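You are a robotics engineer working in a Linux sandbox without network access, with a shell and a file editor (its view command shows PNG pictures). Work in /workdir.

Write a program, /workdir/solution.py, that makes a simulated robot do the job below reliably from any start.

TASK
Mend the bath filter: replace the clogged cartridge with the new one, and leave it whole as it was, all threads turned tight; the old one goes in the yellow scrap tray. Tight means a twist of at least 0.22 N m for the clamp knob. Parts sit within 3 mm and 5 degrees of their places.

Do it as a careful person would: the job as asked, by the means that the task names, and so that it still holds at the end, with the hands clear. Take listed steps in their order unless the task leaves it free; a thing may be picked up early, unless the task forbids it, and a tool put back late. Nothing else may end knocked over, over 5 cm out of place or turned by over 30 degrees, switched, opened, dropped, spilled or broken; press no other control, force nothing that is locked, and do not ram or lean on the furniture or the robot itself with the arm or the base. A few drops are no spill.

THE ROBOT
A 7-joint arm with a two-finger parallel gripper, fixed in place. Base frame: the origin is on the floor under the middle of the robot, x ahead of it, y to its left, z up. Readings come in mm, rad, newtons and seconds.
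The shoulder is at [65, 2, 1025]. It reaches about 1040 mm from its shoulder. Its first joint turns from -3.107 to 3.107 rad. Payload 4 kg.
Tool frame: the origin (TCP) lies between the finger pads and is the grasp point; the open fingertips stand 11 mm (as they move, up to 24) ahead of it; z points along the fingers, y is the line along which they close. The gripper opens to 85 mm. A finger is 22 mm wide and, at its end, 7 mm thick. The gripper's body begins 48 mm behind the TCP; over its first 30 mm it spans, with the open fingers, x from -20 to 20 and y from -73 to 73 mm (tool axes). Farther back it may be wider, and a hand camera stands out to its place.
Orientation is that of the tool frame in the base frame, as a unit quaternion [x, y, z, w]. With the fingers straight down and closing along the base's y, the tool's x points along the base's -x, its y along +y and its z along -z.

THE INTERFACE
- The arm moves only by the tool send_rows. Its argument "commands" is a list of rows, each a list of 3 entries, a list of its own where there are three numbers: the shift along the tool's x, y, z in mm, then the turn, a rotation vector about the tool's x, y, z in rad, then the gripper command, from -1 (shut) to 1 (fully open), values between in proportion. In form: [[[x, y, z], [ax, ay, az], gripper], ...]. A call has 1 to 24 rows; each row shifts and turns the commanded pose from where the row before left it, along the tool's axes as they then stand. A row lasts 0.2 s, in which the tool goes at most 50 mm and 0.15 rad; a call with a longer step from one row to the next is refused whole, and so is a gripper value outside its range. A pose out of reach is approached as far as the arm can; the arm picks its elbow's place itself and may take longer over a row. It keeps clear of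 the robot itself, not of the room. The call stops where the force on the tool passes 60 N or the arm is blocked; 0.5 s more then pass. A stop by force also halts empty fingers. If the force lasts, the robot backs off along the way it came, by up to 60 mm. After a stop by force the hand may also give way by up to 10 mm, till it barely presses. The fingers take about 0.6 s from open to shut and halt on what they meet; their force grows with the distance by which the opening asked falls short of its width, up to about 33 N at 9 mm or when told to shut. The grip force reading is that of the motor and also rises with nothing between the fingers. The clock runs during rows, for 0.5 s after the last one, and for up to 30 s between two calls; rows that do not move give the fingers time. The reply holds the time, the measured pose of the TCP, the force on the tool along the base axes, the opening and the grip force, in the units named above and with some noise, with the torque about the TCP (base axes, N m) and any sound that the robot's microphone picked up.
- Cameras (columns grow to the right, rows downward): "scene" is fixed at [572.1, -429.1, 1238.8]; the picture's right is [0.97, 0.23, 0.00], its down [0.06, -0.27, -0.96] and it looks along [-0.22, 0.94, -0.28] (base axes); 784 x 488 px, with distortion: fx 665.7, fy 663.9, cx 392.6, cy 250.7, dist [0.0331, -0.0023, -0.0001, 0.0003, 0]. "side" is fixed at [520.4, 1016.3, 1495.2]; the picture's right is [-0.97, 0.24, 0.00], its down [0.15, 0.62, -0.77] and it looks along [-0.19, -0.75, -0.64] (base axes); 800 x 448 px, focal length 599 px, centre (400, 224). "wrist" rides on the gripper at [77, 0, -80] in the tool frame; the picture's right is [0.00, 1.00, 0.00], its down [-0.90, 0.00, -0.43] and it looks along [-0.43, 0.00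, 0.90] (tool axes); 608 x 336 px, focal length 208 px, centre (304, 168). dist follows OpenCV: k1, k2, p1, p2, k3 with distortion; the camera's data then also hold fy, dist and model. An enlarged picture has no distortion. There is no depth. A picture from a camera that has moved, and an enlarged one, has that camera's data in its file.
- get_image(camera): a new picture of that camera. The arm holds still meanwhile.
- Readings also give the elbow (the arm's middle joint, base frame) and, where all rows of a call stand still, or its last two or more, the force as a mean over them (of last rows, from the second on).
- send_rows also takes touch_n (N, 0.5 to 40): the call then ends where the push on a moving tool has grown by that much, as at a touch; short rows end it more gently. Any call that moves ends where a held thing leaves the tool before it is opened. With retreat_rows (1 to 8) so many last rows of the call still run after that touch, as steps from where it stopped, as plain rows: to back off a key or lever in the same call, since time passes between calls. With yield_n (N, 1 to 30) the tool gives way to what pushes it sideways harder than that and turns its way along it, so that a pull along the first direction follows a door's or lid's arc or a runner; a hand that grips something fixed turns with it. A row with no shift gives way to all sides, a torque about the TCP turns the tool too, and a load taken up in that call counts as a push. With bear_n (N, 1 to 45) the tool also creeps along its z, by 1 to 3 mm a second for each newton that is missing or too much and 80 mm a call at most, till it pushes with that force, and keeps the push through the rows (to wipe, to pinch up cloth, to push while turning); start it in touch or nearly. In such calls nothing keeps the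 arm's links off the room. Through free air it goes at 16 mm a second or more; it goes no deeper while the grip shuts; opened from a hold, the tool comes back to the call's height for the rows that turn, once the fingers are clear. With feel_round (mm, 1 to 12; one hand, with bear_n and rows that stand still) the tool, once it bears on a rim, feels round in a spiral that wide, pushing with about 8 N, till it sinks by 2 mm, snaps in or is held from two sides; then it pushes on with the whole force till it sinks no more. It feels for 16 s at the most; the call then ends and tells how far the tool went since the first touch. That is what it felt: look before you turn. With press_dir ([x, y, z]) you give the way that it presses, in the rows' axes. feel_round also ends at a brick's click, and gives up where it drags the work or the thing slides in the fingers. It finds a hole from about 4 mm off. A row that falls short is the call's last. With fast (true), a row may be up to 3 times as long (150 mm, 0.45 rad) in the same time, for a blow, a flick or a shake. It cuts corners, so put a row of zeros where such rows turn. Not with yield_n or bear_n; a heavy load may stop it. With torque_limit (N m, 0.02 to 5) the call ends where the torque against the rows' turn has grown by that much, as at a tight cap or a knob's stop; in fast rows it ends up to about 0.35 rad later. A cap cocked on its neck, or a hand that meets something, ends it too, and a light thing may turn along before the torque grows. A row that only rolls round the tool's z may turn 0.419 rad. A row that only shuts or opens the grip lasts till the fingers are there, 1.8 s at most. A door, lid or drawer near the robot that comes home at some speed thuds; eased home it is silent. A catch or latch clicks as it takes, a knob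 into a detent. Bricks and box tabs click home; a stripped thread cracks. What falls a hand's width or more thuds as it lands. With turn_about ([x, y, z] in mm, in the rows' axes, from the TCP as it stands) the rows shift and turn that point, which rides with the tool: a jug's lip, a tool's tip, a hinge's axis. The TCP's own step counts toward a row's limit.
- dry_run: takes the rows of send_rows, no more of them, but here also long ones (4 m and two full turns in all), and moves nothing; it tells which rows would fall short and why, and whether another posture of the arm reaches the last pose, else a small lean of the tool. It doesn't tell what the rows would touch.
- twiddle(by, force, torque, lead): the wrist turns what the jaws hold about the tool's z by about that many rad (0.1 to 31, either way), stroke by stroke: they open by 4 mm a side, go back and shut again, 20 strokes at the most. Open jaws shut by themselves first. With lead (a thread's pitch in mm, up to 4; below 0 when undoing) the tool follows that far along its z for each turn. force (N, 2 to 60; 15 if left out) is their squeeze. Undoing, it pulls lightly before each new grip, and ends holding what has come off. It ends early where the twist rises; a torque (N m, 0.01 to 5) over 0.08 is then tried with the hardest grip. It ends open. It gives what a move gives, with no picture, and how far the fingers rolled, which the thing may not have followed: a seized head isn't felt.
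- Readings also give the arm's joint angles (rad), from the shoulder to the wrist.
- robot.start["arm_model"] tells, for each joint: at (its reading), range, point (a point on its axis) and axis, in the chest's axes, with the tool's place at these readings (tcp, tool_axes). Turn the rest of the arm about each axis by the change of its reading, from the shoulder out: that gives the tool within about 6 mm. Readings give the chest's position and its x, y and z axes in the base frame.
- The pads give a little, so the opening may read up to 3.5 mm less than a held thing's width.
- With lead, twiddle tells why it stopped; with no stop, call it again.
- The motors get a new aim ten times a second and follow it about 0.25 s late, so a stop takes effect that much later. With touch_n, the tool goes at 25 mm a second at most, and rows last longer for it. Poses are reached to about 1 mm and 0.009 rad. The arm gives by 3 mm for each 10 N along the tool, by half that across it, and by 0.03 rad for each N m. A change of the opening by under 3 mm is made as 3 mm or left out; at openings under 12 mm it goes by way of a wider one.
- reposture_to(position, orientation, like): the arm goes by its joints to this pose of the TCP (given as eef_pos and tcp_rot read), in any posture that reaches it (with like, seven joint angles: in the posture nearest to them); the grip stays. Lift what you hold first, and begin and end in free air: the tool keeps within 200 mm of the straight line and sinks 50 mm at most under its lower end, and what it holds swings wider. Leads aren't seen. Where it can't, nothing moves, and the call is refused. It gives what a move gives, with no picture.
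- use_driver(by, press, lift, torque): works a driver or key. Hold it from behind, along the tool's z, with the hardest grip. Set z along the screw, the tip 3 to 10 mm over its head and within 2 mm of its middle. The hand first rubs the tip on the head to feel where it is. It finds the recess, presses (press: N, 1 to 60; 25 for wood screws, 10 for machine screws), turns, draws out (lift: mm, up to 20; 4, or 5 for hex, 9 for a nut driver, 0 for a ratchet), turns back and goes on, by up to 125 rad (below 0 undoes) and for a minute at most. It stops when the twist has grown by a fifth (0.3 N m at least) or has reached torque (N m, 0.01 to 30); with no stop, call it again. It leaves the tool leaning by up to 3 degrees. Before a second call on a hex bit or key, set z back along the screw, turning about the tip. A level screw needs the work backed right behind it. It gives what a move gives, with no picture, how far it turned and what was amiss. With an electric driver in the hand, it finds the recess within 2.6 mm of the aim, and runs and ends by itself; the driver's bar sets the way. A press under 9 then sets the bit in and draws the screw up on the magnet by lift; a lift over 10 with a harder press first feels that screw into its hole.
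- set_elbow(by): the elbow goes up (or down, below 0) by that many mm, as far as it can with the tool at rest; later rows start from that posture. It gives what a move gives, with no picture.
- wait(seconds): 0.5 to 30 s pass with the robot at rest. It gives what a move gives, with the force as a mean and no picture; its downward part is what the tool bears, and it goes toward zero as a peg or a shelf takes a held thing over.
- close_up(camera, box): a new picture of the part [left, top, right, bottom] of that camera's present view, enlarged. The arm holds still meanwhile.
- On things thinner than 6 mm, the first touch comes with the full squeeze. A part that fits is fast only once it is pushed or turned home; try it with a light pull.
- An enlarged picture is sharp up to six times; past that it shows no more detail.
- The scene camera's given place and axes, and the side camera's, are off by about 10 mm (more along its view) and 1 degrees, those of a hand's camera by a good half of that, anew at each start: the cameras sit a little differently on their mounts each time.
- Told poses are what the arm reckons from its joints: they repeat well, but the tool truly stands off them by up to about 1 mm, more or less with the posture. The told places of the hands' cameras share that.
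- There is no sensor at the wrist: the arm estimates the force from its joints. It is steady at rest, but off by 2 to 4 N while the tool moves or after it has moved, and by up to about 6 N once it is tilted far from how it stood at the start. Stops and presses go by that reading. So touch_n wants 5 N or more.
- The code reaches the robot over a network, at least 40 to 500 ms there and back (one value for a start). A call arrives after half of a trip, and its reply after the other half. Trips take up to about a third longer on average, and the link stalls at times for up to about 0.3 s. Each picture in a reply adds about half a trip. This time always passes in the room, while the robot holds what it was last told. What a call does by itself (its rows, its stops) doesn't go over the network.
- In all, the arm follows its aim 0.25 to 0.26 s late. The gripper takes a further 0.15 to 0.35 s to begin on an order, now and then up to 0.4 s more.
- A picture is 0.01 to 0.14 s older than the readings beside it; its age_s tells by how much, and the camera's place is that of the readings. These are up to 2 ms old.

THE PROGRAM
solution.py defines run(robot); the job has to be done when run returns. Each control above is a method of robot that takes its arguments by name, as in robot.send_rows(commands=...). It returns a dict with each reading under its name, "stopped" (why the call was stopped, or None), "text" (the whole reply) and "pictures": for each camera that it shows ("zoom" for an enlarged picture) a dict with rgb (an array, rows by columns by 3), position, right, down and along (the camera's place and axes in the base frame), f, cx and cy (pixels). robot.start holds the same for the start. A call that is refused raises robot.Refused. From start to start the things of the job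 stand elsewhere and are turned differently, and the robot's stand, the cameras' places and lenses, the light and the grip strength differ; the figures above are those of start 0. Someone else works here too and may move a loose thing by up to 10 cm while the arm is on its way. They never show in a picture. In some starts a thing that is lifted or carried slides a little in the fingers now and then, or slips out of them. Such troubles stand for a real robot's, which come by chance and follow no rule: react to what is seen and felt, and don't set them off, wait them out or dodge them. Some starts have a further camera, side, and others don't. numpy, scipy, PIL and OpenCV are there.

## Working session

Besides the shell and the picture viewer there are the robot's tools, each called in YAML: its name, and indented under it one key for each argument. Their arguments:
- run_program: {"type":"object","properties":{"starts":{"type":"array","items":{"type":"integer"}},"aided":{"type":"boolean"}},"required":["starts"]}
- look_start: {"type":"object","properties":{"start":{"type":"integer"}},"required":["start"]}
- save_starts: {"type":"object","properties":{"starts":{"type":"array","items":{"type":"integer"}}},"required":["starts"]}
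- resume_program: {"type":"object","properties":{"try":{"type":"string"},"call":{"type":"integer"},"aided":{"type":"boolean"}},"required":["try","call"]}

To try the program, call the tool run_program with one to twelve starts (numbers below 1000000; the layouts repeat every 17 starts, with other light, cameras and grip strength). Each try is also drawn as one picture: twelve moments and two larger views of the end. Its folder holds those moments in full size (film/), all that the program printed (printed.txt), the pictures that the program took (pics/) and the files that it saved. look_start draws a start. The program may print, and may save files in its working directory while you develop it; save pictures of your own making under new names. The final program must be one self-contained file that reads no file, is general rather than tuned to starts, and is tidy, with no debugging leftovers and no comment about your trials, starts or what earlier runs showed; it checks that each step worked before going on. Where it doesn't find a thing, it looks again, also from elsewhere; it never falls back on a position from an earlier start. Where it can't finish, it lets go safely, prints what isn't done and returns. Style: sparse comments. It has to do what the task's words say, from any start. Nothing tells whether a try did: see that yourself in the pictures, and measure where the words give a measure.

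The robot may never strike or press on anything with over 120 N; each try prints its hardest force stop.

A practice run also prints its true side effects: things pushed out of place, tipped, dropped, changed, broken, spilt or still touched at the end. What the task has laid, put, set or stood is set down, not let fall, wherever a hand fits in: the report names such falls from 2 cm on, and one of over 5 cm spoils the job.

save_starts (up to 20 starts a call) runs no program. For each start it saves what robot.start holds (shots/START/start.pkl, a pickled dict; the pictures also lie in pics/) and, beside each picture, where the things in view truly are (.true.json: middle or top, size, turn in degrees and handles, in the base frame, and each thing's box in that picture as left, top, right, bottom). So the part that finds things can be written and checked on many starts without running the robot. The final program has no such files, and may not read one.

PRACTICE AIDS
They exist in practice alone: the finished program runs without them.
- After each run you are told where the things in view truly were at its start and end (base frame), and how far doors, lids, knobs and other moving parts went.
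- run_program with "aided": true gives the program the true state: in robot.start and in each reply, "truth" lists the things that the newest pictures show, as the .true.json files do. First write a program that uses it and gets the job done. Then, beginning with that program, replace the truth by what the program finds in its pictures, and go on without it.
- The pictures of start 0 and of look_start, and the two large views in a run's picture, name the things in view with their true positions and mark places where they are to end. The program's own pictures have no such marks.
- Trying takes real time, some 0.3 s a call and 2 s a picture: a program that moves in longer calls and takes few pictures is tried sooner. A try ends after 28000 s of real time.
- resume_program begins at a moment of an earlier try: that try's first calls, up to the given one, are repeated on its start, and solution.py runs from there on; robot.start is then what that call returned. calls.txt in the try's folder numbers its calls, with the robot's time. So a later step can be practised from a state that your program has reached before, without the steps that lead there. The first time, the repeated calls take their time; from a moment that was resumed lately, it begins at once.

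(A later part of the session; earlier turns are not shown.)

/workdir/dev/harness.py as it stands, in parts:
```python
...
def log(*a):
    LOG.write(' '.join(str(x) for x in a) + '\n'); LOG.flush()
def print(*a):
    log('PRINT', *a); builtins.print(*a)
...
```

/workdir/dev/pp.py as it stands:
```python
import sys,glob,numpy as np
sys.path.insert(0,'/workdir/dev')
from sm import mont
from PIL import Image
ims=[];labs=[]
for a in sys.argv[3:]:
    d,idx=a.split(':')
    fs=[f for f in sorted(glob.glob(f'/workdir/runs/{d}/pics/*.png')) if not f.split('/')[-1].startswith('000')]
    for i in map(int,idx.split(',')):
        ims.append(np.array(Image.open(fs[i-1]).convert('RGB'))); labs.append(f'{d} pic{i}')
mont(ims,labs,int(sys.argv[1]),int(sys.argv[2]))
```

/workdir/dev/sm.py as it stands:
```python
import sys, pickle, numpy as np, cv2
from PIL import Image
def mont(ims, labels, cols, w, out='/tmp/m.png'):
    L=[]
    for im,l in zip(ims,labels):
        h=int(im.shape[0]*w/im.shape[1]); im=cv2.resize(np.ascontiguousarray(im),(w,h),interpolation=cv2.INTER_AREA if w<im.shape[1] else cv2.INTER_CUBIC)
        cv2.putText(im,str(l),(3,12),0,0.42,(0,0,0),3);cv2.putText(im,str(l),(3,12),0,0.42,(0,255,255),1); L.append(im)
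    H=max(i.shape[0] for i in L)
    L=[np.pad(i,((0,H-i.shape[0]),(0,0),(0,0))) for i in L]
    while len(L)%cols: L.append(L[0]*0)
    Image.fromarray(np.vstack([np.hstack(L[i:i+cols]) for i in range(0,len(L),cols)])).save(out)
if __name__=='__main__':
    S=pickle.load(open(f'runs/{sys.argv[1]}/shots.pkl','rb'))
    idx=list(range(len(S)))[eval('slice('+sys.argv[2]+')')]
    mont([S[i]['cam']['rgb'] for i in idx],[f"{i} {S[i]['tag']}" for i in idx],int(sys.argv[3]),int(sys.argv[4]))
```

```bash
cd /workdir; for s in 1412 1413 1415 1416 1417 1418 1423 1427; do echo "=== $s"; awk '/PRINT DROP/{f=1} f' runs/049_start$s/log.txt | grep -E -- '-> (spot|inspect) filter|!! approach|DROP' | cut -c1-170 | uniq | head -14; done; grep -B3 'left the tool; the commanded pose is  ' runs/048_start141[14]/log.txt | cut -c1-220
```

```text
=== 1412
PRINT DROP filter bowl [400.0, 411.0, 1093.0]
 -> spot filter bowl P[410.0, 705.6, 802.8]/92.7 ERR [-5.2, -2.4, 5.8] tilt 90 yaw 111.0 m0.00c0.78 m0.00c0.84 m0.00c0.66
 !! approach the hand has no room for the filter bowl
 -> spot filter bowl P[397.7, 700.8, 795.7]/95.4 ERR [103.7, 44.2, 1.9] tilt 90 yaw 111.0 m0.48c0.82 m0.00c0.87 m0.00c0.79
 -> inspect filter bowl P[399.9, 697.6, 796.6]/94.3 ERR [105.8, 41.5, 1.5] tilt 90 yaw 111.0 m0.00c0.87 m0.00c0.79 m0.51c0.99
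 -> inspect filter bowl None  m0.00c0.79 m0.51c0.99 m0.00c0.99
 !! approach the filter bowl is not where it was
 -> spot filter bowl P[413.7, 707.5, 796.7]/90.6 ERR [-2.3, 1.4, -2.7] tilt 90 yaw 111.0 m0.00c0.88 m0.48c0.77 m0.00c0.74
 !! approach the hand has no room for the filter bowl
 -> spot filter bowl P[397.5, 700.8, 795.7]/95.4 ERR [103.6, 44.0, 1.9] tilt 90 yaw 111.0 m0.00c0.84 m0.48c0.84 m0.00c0.88
 -> inspect filter bowl None  m0.48c0.84 m0.00c0.88 m0.00c0.26
 !! approach the filter bowl is not where it was
 -> spot filter bowl P[413.4, 707.4, 796.4]/90.5 ERR [-2.6, 1.2, -3.0] tilt 90 yaw 111.0 m0.00c0.88 m0.46c0.76 m0.00c0.75
 !! approach the hand has no room for the filter bowl
=== 1413
PRINT DROP filter bowl [376.0, 561.0, 1093.0]
 -> spot filter bowl P[509.8, 468.1, 800.5]/91.2 ERR [1.4, -0.5, -2.1] tilt 90 yaw 39.0 m0.00c0.56 m0.00c0.66 m0.00c0.45
 !! approach the hand has no room for the filter bowl
 -> spot filter bowl P[496.6, 483.2, 801.0]/91.1 ERR [71.0, -88.2, -1.7] tilt 90 yaw 39.0 m0.47c0.75 m0.00c0.69 m0.00c0.70
 !! approach the hand has no room for the filter bowl
 -> spot filter bowl P[508.9, 468.3, 803.3]/89.8 ERR [-0.7, -1.2, -1.0] tilt 90 yaw 39.0 m0.00c0.83 m0.00c0.74 m0.37c0.67
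 !! approach the hand has no room for the filter bowl
 -> spot filter bowl P[509.0, 467.8, 805.3]/88.7 ERR [0.5, -0.9, -0.1] tilt 90 yaw 39.0 m0.00c0.68 m0.49c0.77 m0.00c0.70
 -> inspect filter bowl P[509.2, 468.6, 802.7]/88.9 ERR [0.7, -0.2, -2.6] tilt 90 yaw 39.0 m0.49c0.77 m0.00c0.70 m0.39c0.52
 -> inspect filter bowl None  m0.00c0.70 m0.39c0.52 m0.00c0.48
 !! approach the filter bowl is not where it was
 -> spot filter bowl P[508.8, 467.8, 805.3]/88.9 ERR [0.1, -1.1, -0.0] tilt 90 yaw 39.0 m0.48c0.77 m0.00c0.69 m0.00c0.68
 -> inspect filter bowl P[509.6, 468.3, 802.7]/90.2 ERR [1.2, -0.3, -1.1] tilt 90 yaw 39.0 m0.00c0.69 m0.00c0.68 m0.71c0.99
 -> inspect filter bowl P[509.5, 468.3, 802.9]/90.3 ERR [1.1, -0.4, -0.8] tilt 90 yaw 39.0 m0.00c0.68 m0.71c0.99 m0.73c1.00
=== 1415
PRINT DROP filter bowl [484.0, 500.0, 1092.0]
 -> spot filter bowl P[485.6, 741.9, 793.4]/93.0 ERR [4.5, -2.0, -5.1] tilt 92 yaw -123.0 m0.00c0.92 m0.65c0.96 m0.65c0.97
 !! approach the hand has no room for the filter bowl
 -> spot filter bowl P[484.8, 739.8, 796.3]/91.0 ERR [4.3, -3.4, -4.6] tilt 92 yaw -123.0 m0.00c0.83 m0.00c0.77 m0.00c0.70
 !! approach the hand has no room for the filter bowl
 -> spot filter bowl P[484.8, 739.7, 796.0]/90.9 ERR [4.3, -3.5, -4.9] tilt 92 yaw -123.0 m0.00c0.98 m0.00c0.81 m0.00c0.83
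 !! approach the hand has no room for the filter bowl
 -> spot filter bowl P[484.6, 739.9, 796.1]/90.9 ERR [4.1, -3.3, -4.8] tilt 92 yaw -123.0 m0.50c0.99 m0.00c0.83 m0.00c0.83
 !! approach the hand has no room for the filter bowl
 -> spot filter bowl P[484.8, 739.5, 796.1]/90.9 ERR [4.3, -3.7, -4.8] tilt 92 yaw -123.0 m0.00c0.77 m0.68c1.00 m0.00c0.91
 !! approach the hand has no room for the filter bowl
 -> spot filter bowl P[484.6, 739.6, 796.3]/91.0 ERR [4.1, -3.6, -4.6] tilt 92 yaw -123.0 m0.52c0.99 m0.00c0.79 m0.00c0.83
 !! approach the hand has no room for the filter bowl
 -> spot filter bowl P[484.6, 739.7, 796.6]/90.9 ERR [4.0, -3.5, -4.3] tilt 92 yaw -123.0 m0.50c0.99 m0.00c0.84 m0.00c0.83
=== 1416
PRINT DROP filter bowl [368.0, 618.0, 1092.0]
 -> spot filter bowl P[546.3, 829.9, 801.2]/89.8 ERR [3.4, -0.1, 0.9] tilt 90 yaw 61.0 m0.00c0.71 m0.00c0.76 m0.00c0.79
 !! approach the hand has no room for the filter bowl
 -> spot filter bowl P[527.8, 840.3, 801.9]/87.3 ERR [98.9, -55.8, -1.2] tilt 90 yaw 61.0 m0.00c1.00 m0.00c0.80 m0.00c0.62
 !! approach the hand has no room for the filter bowl
 -> spot filter bowl P[526.6, 837.9, 805.2]/89.7 ERR [97.3, -59.0, 4.8] tilt 90 yaw 61.0 m0.00c0.98 m0.00c0.75 m0.00c0.83
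 !! approach the hand has no room for the filter bowl
 -> spot filter bowl P[526.2, 837.2, 806.2]/89.6 ERR [97.0, -59.7, 5.7] tilt 90 yaw 61.0 m0.00c0.89 m0.58c1.00 m0.66c0.99
 !! approach the hand has no room for the filter bowl
 -> spot filter bowl P[526.3, 837.3, 806.1]/89.5 ERR [97.1, -59.6, 5.6] tilt 90 yaw 61.0 m0.00c0.87 m0.59c1.00 m0.69c0.99
 !! approach the hand has no room for the filter bowl
 -> spot filter bowl P[546.3, 831.1, 799.8]/88.6 ERR [2.2, -0.9, -1.8] tilt 90 yaw 61.0 m0.65c1.00 m0.65c0.98 m0.00c0.75
 !! approach the hand has no room for the filter bowl
 -> spot filter bowl P[523.5, 832.0, 815.8]/88.2 ERR [94.7, -64.2, 13.7] tilt 90 yaw 61.0 m0.00c0.75 m0.00c0.70 m0.00c0.75
=== 1417
PRINT DROP filter bowl [318.0, 588.0, 1091.0]
 -> spot filter bowl P[307.2, 781.2, 802.2]/89.6 ERR [-2.7, 110.2, 1.7] tilt 90 yaw 0.0 m0.82c0.94 m0.00c0.92 m0.00c0.93
 -> inspect filter bowl None  m0.00c0.92 m0.00c0.93 m0.00c0.92
 !! approach the filter bowl is not where it was
 -> spot filter bowl P[306.9, 781.9, 801.5]/89.4 ERR [-2.9, 110.9, 0.8] tilt 90 yaw 0.0 m0.00c0.95 m0.69c0.98 m0.79c0.94
 -> inspect filter bowl None  m0.69c0.98 m0.79c0.94 m0.00c0.93
 !! approach the filter bowl is not where it was
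 -> spot filter bowl P[306.9, 781.7, 801.2]/89.4 ERR [-2.9, 110.7, 0.6] tilt 90 yaw 0.0 m0.00c0.90 m0.72c0.97 m0.79c0.94
 !! approach the hand has no room for the filter bowl
 -> spot filter bowl P[306.9, 781.7, 801.2]/89.4 ERR [-2.9, 110.7, 0.6] tilt 90 yaw 0.0 m0.00c0.91 m0.73c0.97 m0.78c0.94
 !! approach the hand has no room for the filter bowl
 -> spot filter bowl P[306.9, 781.8, 801.0]/89.5 ERR [-2.9, 110.8, 0.4] tilt 90 yaw 0.0 m0.00c0.91 m0.73c0.97 m0.79c0.94
 !! approach the hand has no room for the filter bowl
 -> spot filter bowl P[306.9, 781.7, 801.1]/89.4 ERR [-2.9, 110.7, 0.4] tilt 90 yaw 0.0 m0.00c0.91 m0.73c0.98 m0.79c0.94
=== 1418
PRINT DROP filter bowl [409.0, 530.0, 1092.0]
 -> spot filter bowl P[233.0, 712.4, 802.3]/90.1 ERR [3.3, 1.3, 2.4] tilt 90 yaw -112.0 m0.76c1.00 m0.52c1.00 m0.00c1.00
 !! approach the hand has no room for the filter bowl
 -> spot filter bowl P[230.7, 709.6, 801.3]/89.0 ERR [1.0, -1.6, 0.1] tilt 90 yaw -112.0 m0.56c1.00 m0.67c1.00 m0.57c1.00
 !! approach the hand has no room for the filter bowl
 -> spot filter bowl P[230.9, 709.6, 801.3]/89.0 ERR [1.2, -1.6, 0.1] tilt 90 yaw -112.0 m0.58c1.00 m0.66c1.00 m0.62c1.00
 !! approach the hand has no room for the filter bowl
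 -> spot filter bowl P[230.9, 709.5, 801.3]/88.9 ERR [1.2, -1.7, 0.1] tilt 90 yaw -112.0 m0.57c1.00 m0.68c1.00 m0.56c1.00
 !! approach the hand has no room for the filter bowl
 -> spot filter bowl P[230.7, 709.3, 800.9]/89.0 ERR [1.0, -1.8, -0.3] tilt 90 yaw -112.0 m0.48c0.83 m0.68c1.00 m0.59c1.00
 !! approach the hand has no room for the filter bowl
 -> spot filter bowl P[230.7, 709.3, 800.8]/88.9 ERR [1.0, -1.8, -0.5] tilt 90 yaw -112.0 m0.57c1.00 m0.68c1.00 m0.58c1.00
 !! approach the hand has no room for the filter bowl
 -> spot filter bowl P[230.7, 709.3, 800.8]/88.9 ERR [1.0, -1.8, -0.5] tilt 90 yaw -112.0 m0.58c1.00 m0.67c1.00 m0.59c1.00
=== 1423
PRINT DROP filter bowl [442.0, 474.0, 1093.0]
 -> spot filter bowl P[718.5, 443.2, 803.9]/88.4 ERR [56.3, -101.6, -1.9] tilt 90 yaw 29.0 m0.00c0.85 m0.00c0.79 m0.00c0.98
 !! approach the hand has no room for the filter bowl
 -> spot filter bowl P[727.3, 426.4, 804.9]/89.1 ERR [1.9, -2.6, -0.1] tilt 90 yaw 29.0 m0.60c0.96 m0.66c1.00 m0.58c0.95
 !! approach the hand has no room for the filter bowl
 -> spot filter bowl P[727.4, 426.7, 804.5]/89.1 ERR [1.9, -2.4, -0.5] tilt 90 yaw 29.0 m0.55c0.99 m0.73c1.00 m0.55c1.00
 !! approach the hand has no room for the filter bowl
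 -> spot filter bowl P[727.3, 426.7, 804.5]/89.2 ERR [1.8, -2.3, -0.5] tilt 90 yaw 29.0 m0.50c0.99 m0.69c1.00 m0.61c1.00
 !! approach the hand has no room for the filter bowl
 -> spot filter bowl P[727.3, 426.9, 804.6]/89.2 ERR [1.8, -2.2, -0.3] tilt 90 yaw 29.0 m0.55c0.98 m0.75c1.00 m0.55c1.00
 !! approach the hand has no room for the filter bowl
 -> spot filter bowl P[727.4, 426.5, 804.4]/89.1 ERR [1.9, -2.6, -0.5] tilt 90 yaw 29.0 m0.00c1.00 m0.69c1.00 m0.56c1.00
 !! approach the hand has no room for the filter bowl
 -> spot filter bowl P[727.3, 426.9, 804.5]/89.2 ERR [1.8, -2.2, -0.4] tilt 90 yaw 29.0 m0.56c0.98 m0.71c1.00 m0.56c1.00
=== 1427
PRINT DROP filter bowl [387.0, 378.0, 1094.0]
 -> spot filter bowl P[582.7, 485.7, 803.4]/88.0 ERR [44.9, -101.9, -2.9] tilt 90 yaw 25.0 m0.00c0.79 m0.00c0.68 m0.00c0.72
 -> inspect filter bowl P[585.7, 487.9, 802.4]/89.7 ERR [46.8, -100.3, -1.9] tilt 90 yaw 25.0 m0.00c0.68 m0.00c0.72 m0.62c0.97
 -> inspect filter bowl P[585.6, 488.0, 802.1]/89.5 ERR [47.1, -100.0, -2.5] tilt 90 yaw 25.0 m0.00c0.72 m0.62c0.97 m0.67c0.97
 !! approach the fingers met something by the filter bowl
 -> spot filter bowl P[586.0, 489.5, 803.3]/88.4 ERR [46.7, -100.9, -2.6] tilt 90 yaw 26.0 m0.00c0.80 m0.00c0.78 m0.00c0.72
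 -> inspect filter bowl P[587.3, 491.3, 800.1]/89.2 ERR [48.2, -99.1, -4.9] tilt 90 yaw 26.0 m0.00c0.78 m0.00c0.72 m0.86c1.00
 -> inspect filter bowl P[587.5, 491.3, 800.1]/89.4 ERR [48.2, -99.1, -4.7] tilt 90 yaw 26.0 m0.00c0.72 m0.86c1.00 m0.87c1.00
 !! approach the fingers met something by the filter bowl
 -> spot filter bowl P[598.5, 474.6, 795.6]/90.5 ERR [-0.9, -0.3, -7.9] tilt 90 yaw 26.0 m0.00c0.97 m0.66c1.00 m0.50c0.99
 -> inspect filter bowl P[599.1, 476.6, 798.6]/90.7 ERR [-0.3, 1.6, -4.5] tilt 90 yaw 26.0 m0.66c1.00 m0.50c0.99 m0.71c1.00
 -> inspect filter bowl P[599.0, 476.5, 798.5]/90.8 ERR [-0.4, 1.6, -4.5] tilt 90 yaw 26.0 m0.50c0.99 m0.71c1.00 m0.68c1.00
 -> inspect filter bowl P[598.8, 477.0, 799.9]/90.6 ERR [-0.6, 2.1, -3.4] tilt 90 yaw 26.0 m0.71c1.00 m0.68c1.00 m0.69c0.93
 -> inspect filter bowl P[244.7, 652.5, 890.7]/1.0 ERR [-1.1, 2.2, -1.3] tilt 0 yaw -96.0 m0.00c1.00 m0.00c0.83 m0.84c1.00
```

```bash
cd /workdir; for s in 1412 1416 1417 1423 1427 1413; do echo -n "$s: "; awk '/PRINT DROP/{f=1} f' runs/049_start$s/log.txt | grep -oE 'pic[0-9]+' | head -4 | tr '\n' ' '; echo; done; a=$(for s in 1412 1416 1417 1423 1427 1413; do echo -n "049_start$s:"; awk '/PRINT DROP/{f=1} f' runs/049_start$s/log.txt | grep -oE 'pic[0-9]+' | head -3 | sed 's/pic//' | paste -sd,; done); python dev/pp.py 3 608 $a
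```

```text
1412: pic47 pic48 pic49 pic50 
1416: pic47 pic48 pic49 pic50 
1417: pic47 pic48 pic49 pic50 
1423: pic47 pic48 pic49 pic50 
1427: pic79 pic80 pic81 pic82 
1413: pic64 pic65 pic66 pic67 
```

View /tmp/m.png

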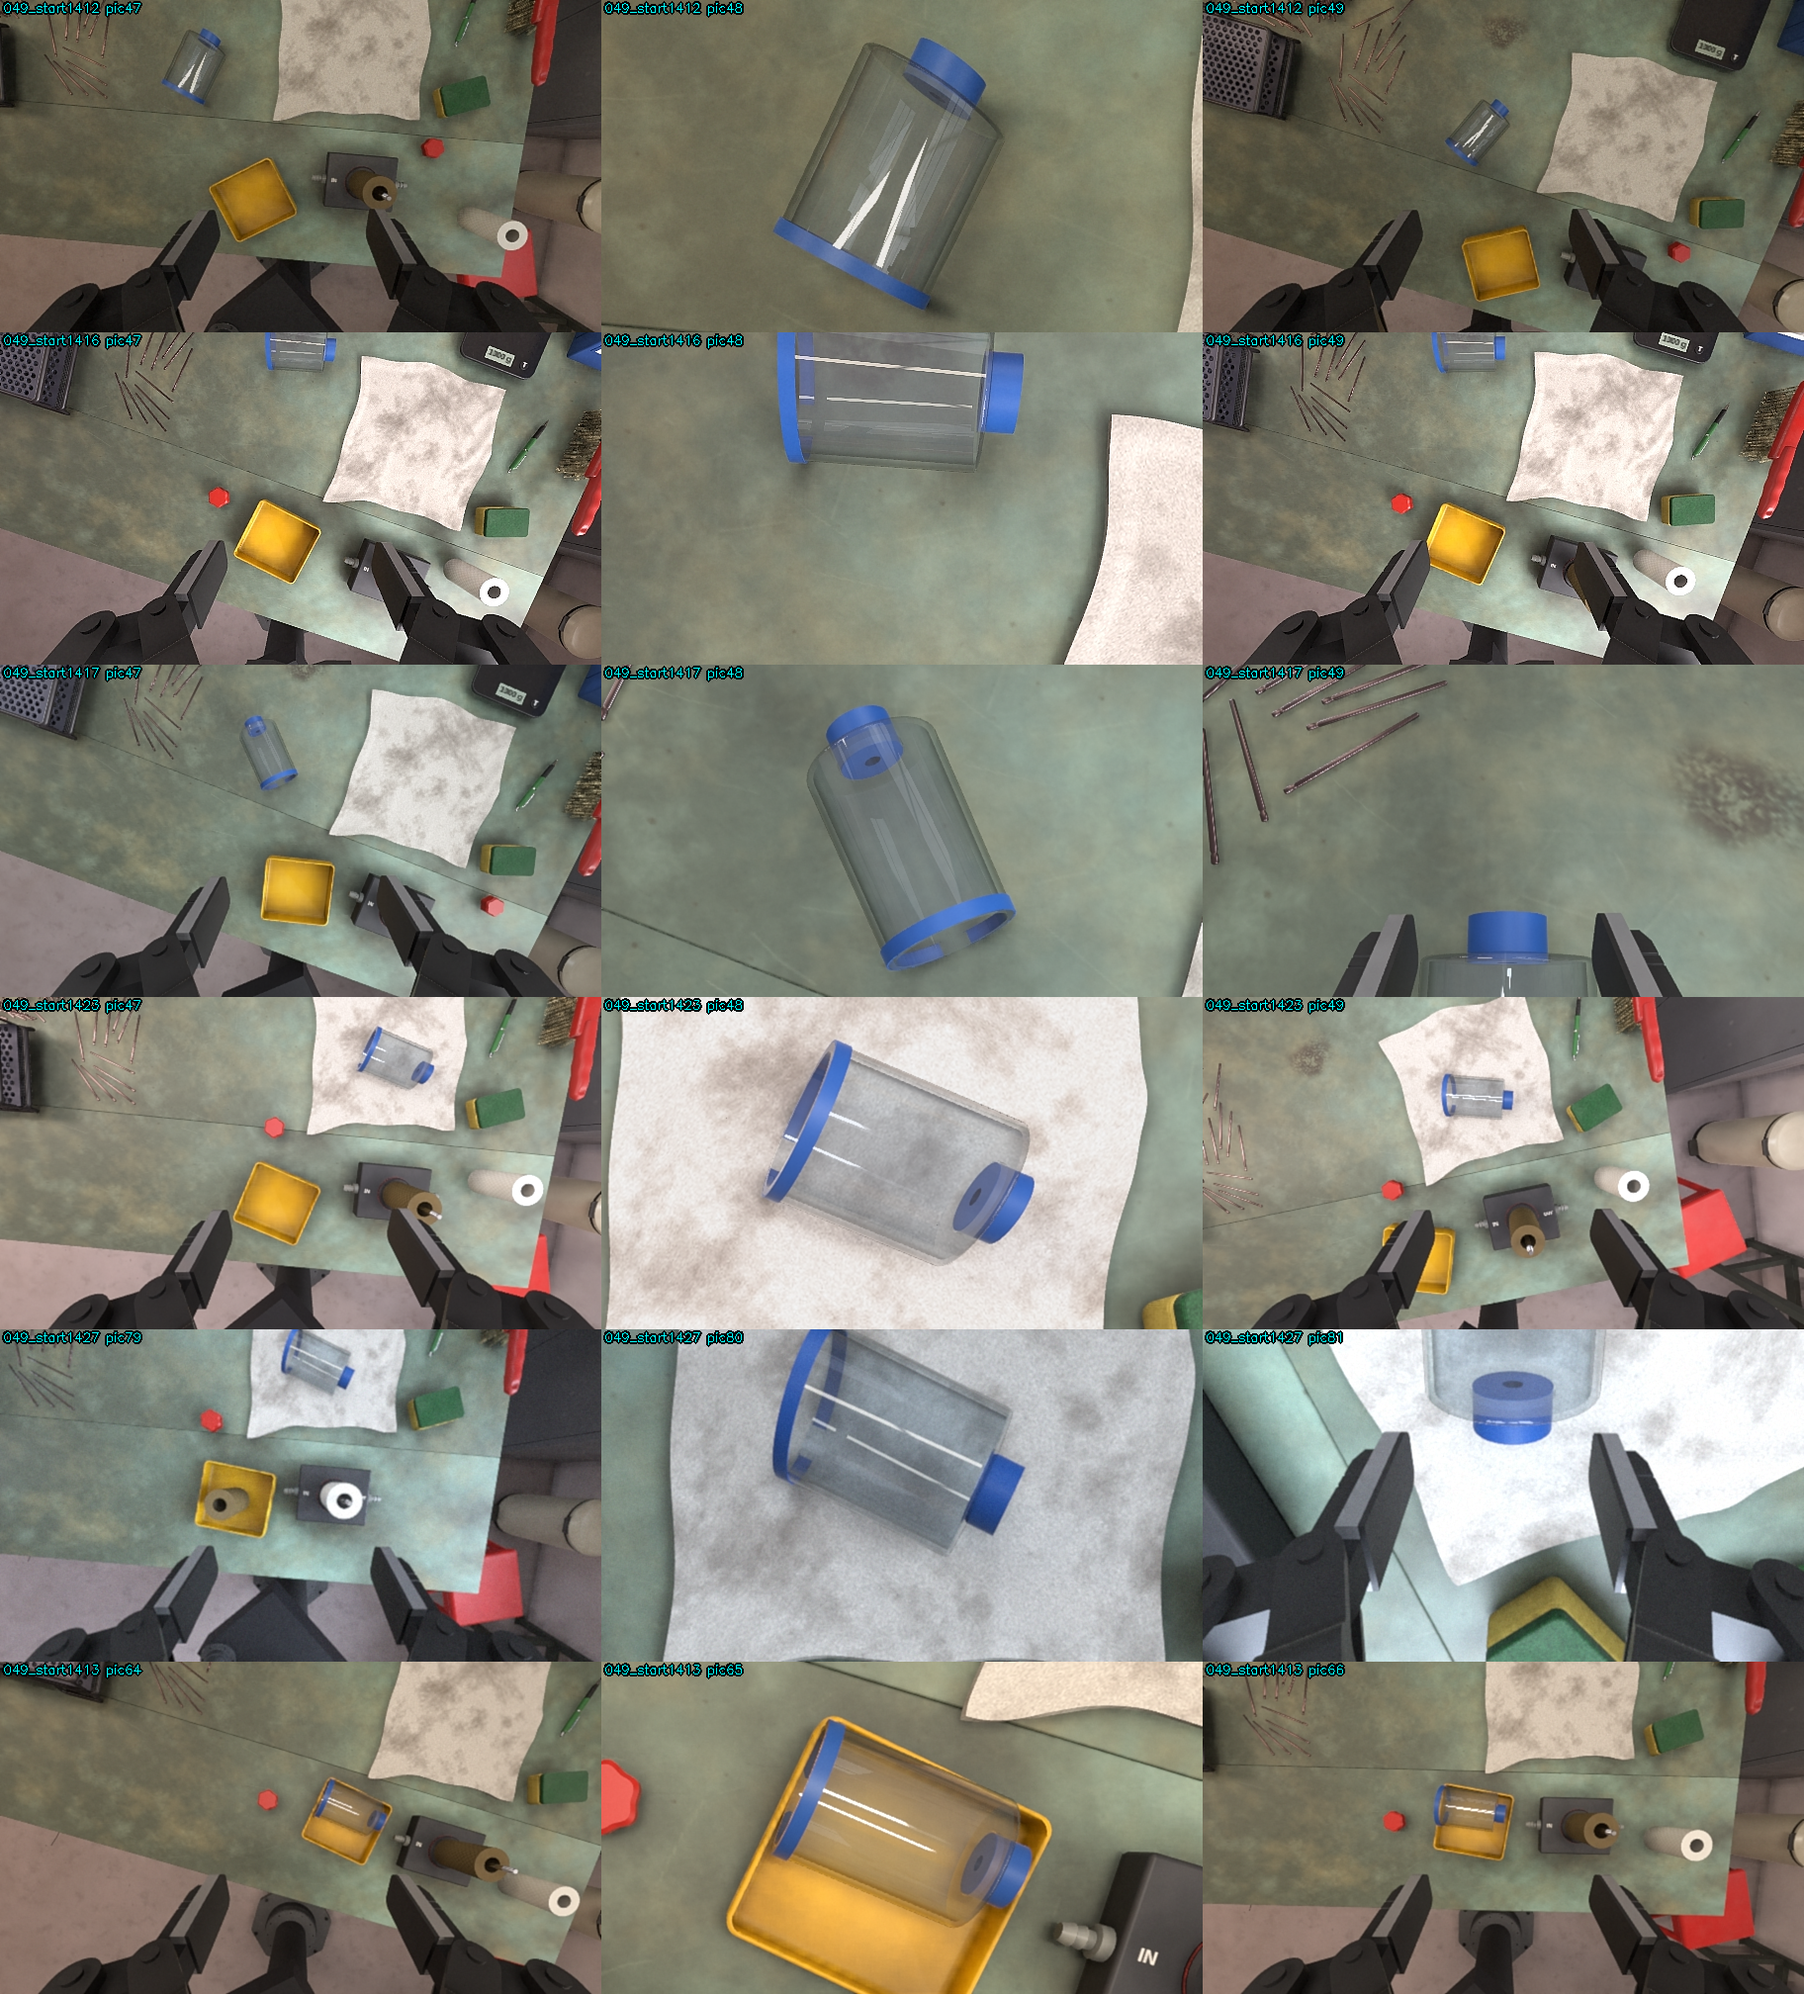

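```bash
cd /workdir; cat dev/srch.py; echo ------; cat dev/srch2.py; ls runs/*/searches.pkl | wc -l; nproc; grep -h -B12 'left the tool; the commanded pose is  ' runs/048_start141[14]/log.txt | cut -c1-150 | tail -40; python3 - <<'EOF'
import re
for s in (1411,1414):
    L=open(f'/workdir/runs/048_start{s}/log.txt').read().split('\n')
    for i,l in enumerate(L):
        if 'left the tool' in l and '#' in l:
            print(s,[k for k in L[:i] if k.startswith('lift')][-1], l[:90], [k[:90] for k in L[i:] if '-> spot' in k][0])
EOF
```

```text
import sys,glob,pickle,time,numpy as np
src=sys.argv[1]
exec(open(src+'/a_vision.py').read()+open(src+'/b_bench.py').read())
PARTS={p.name:p for p in (KNOB,BOWL,OLD,NEW)}
only=sys.argv[2]
for f in sorted(glob.glob('runs/0*/searches.pkl')):
    S=pickle.load(open(f,'rb')); cnt={}
    for i,s in enumerate(S):
        t=s['truth']
        if only not in s['part'] or not t or s['view']['f']<300: continue
        key=(s['part'],tuple(t['centre']),t['tilt']); cnt[key]=cnt.get(key,0)+1
        if cnt[key]>2: continue
        part=PARTS[s['part']]
        v=View(s['view'],np.zeros(6),Pose(*s['hand']),s['opening'])
        near,radius,floors,tilts=s['args']
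        if len(tilts)<=4: tilts=part.rests
        t0=time.time()
        out=search(part,v,near,radius,floors,tilts,lambda p,fl:np.ones(len(p),bool) if fl<floors[0]+60 else np.zeros(len(p),bool))[0]
        m=verified(part,out,v,(1,0.02))[1] if out else 0
        print(f[5:16],i,s['part'][:7],t['centre'],t['tilt'],'->',out and (np.round(part.middle(out)-t['centre'],1).tolist(),round(np.degrees(out.tilt))),f'{m:.2f} {time.time()-t0:.1f}s')
------
import sys,glob,pickle,time,numpy as np
exec(open('src/a_vision.py').read()+open('src/b_bench.py').read())
ANY_TILT = tuple(np.arange(0.3, 3, 0.3))
PARTS={p.name:p for p in (KNOB,BOWL,OLD,NEW)}
f,foot,n=sys.argv[1],np.array(eval(sys.argv[2])),int(sys.argv[3])
S=pickle.load(open(f'runs/{f}/searches.pkl','rb'))
S=[s for s in S if s['part']=='filter bowl']
for i,s in enumerate(S[:n]):
    t=s['truth']; part=BOWL
    v=View(s['view'],np.zeros(6),1.0,Pose(*s['hand']),s['opening'])
    near,radius,floors,tilts=s['args']
    if sys.argv[4]=='odd': floors=np.r_[floors,floors[0]+np.array([65,90,115])]; tilts=ANY_TILT
    t0=time.time()
    out,m=search(part,v,near,radius,floors,tilts,lambda p,fl:np.ones(len(p),bool) if fl==floors[0] else apart(p,foot)<130)
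    print(i,round(s['view']['f']),len(tilts),t['centre'],t['tilt'],'->',out and (np.round(part.middle(out)-t['centre'],1).tolist(),round(np.degrees(out.tilt))),f'{m:.2f} {time.time()-t0:.1f}s')
71
2
1411 lift clogged cartridge    #224 send 10  t 279.9 [493.2, 453.0, 996.0] F [0.5, 0.5, 0.7] 0.05 o 4.8 2.6 j [0.6, 0.  -> spot clogged cartridge P[494.5, 452.1, 905.2]/0.0 ERR [-0.5, -0.9, 1.2] tilt 0 yaw -49
1414 lift filter bowl    #193 send 11  t 273.0 [598.4, 275.7, 1008.9] F [-0.4, 1.5, 0.4] 0.21 o 0.0 25.0 j [0.1,  -> spot filter bowl P[602.6, 277.2, 929.3]/0.0 ERR [0.6, 0.2, 1.3] tilt 0 yaw -46.0 m0.00
```

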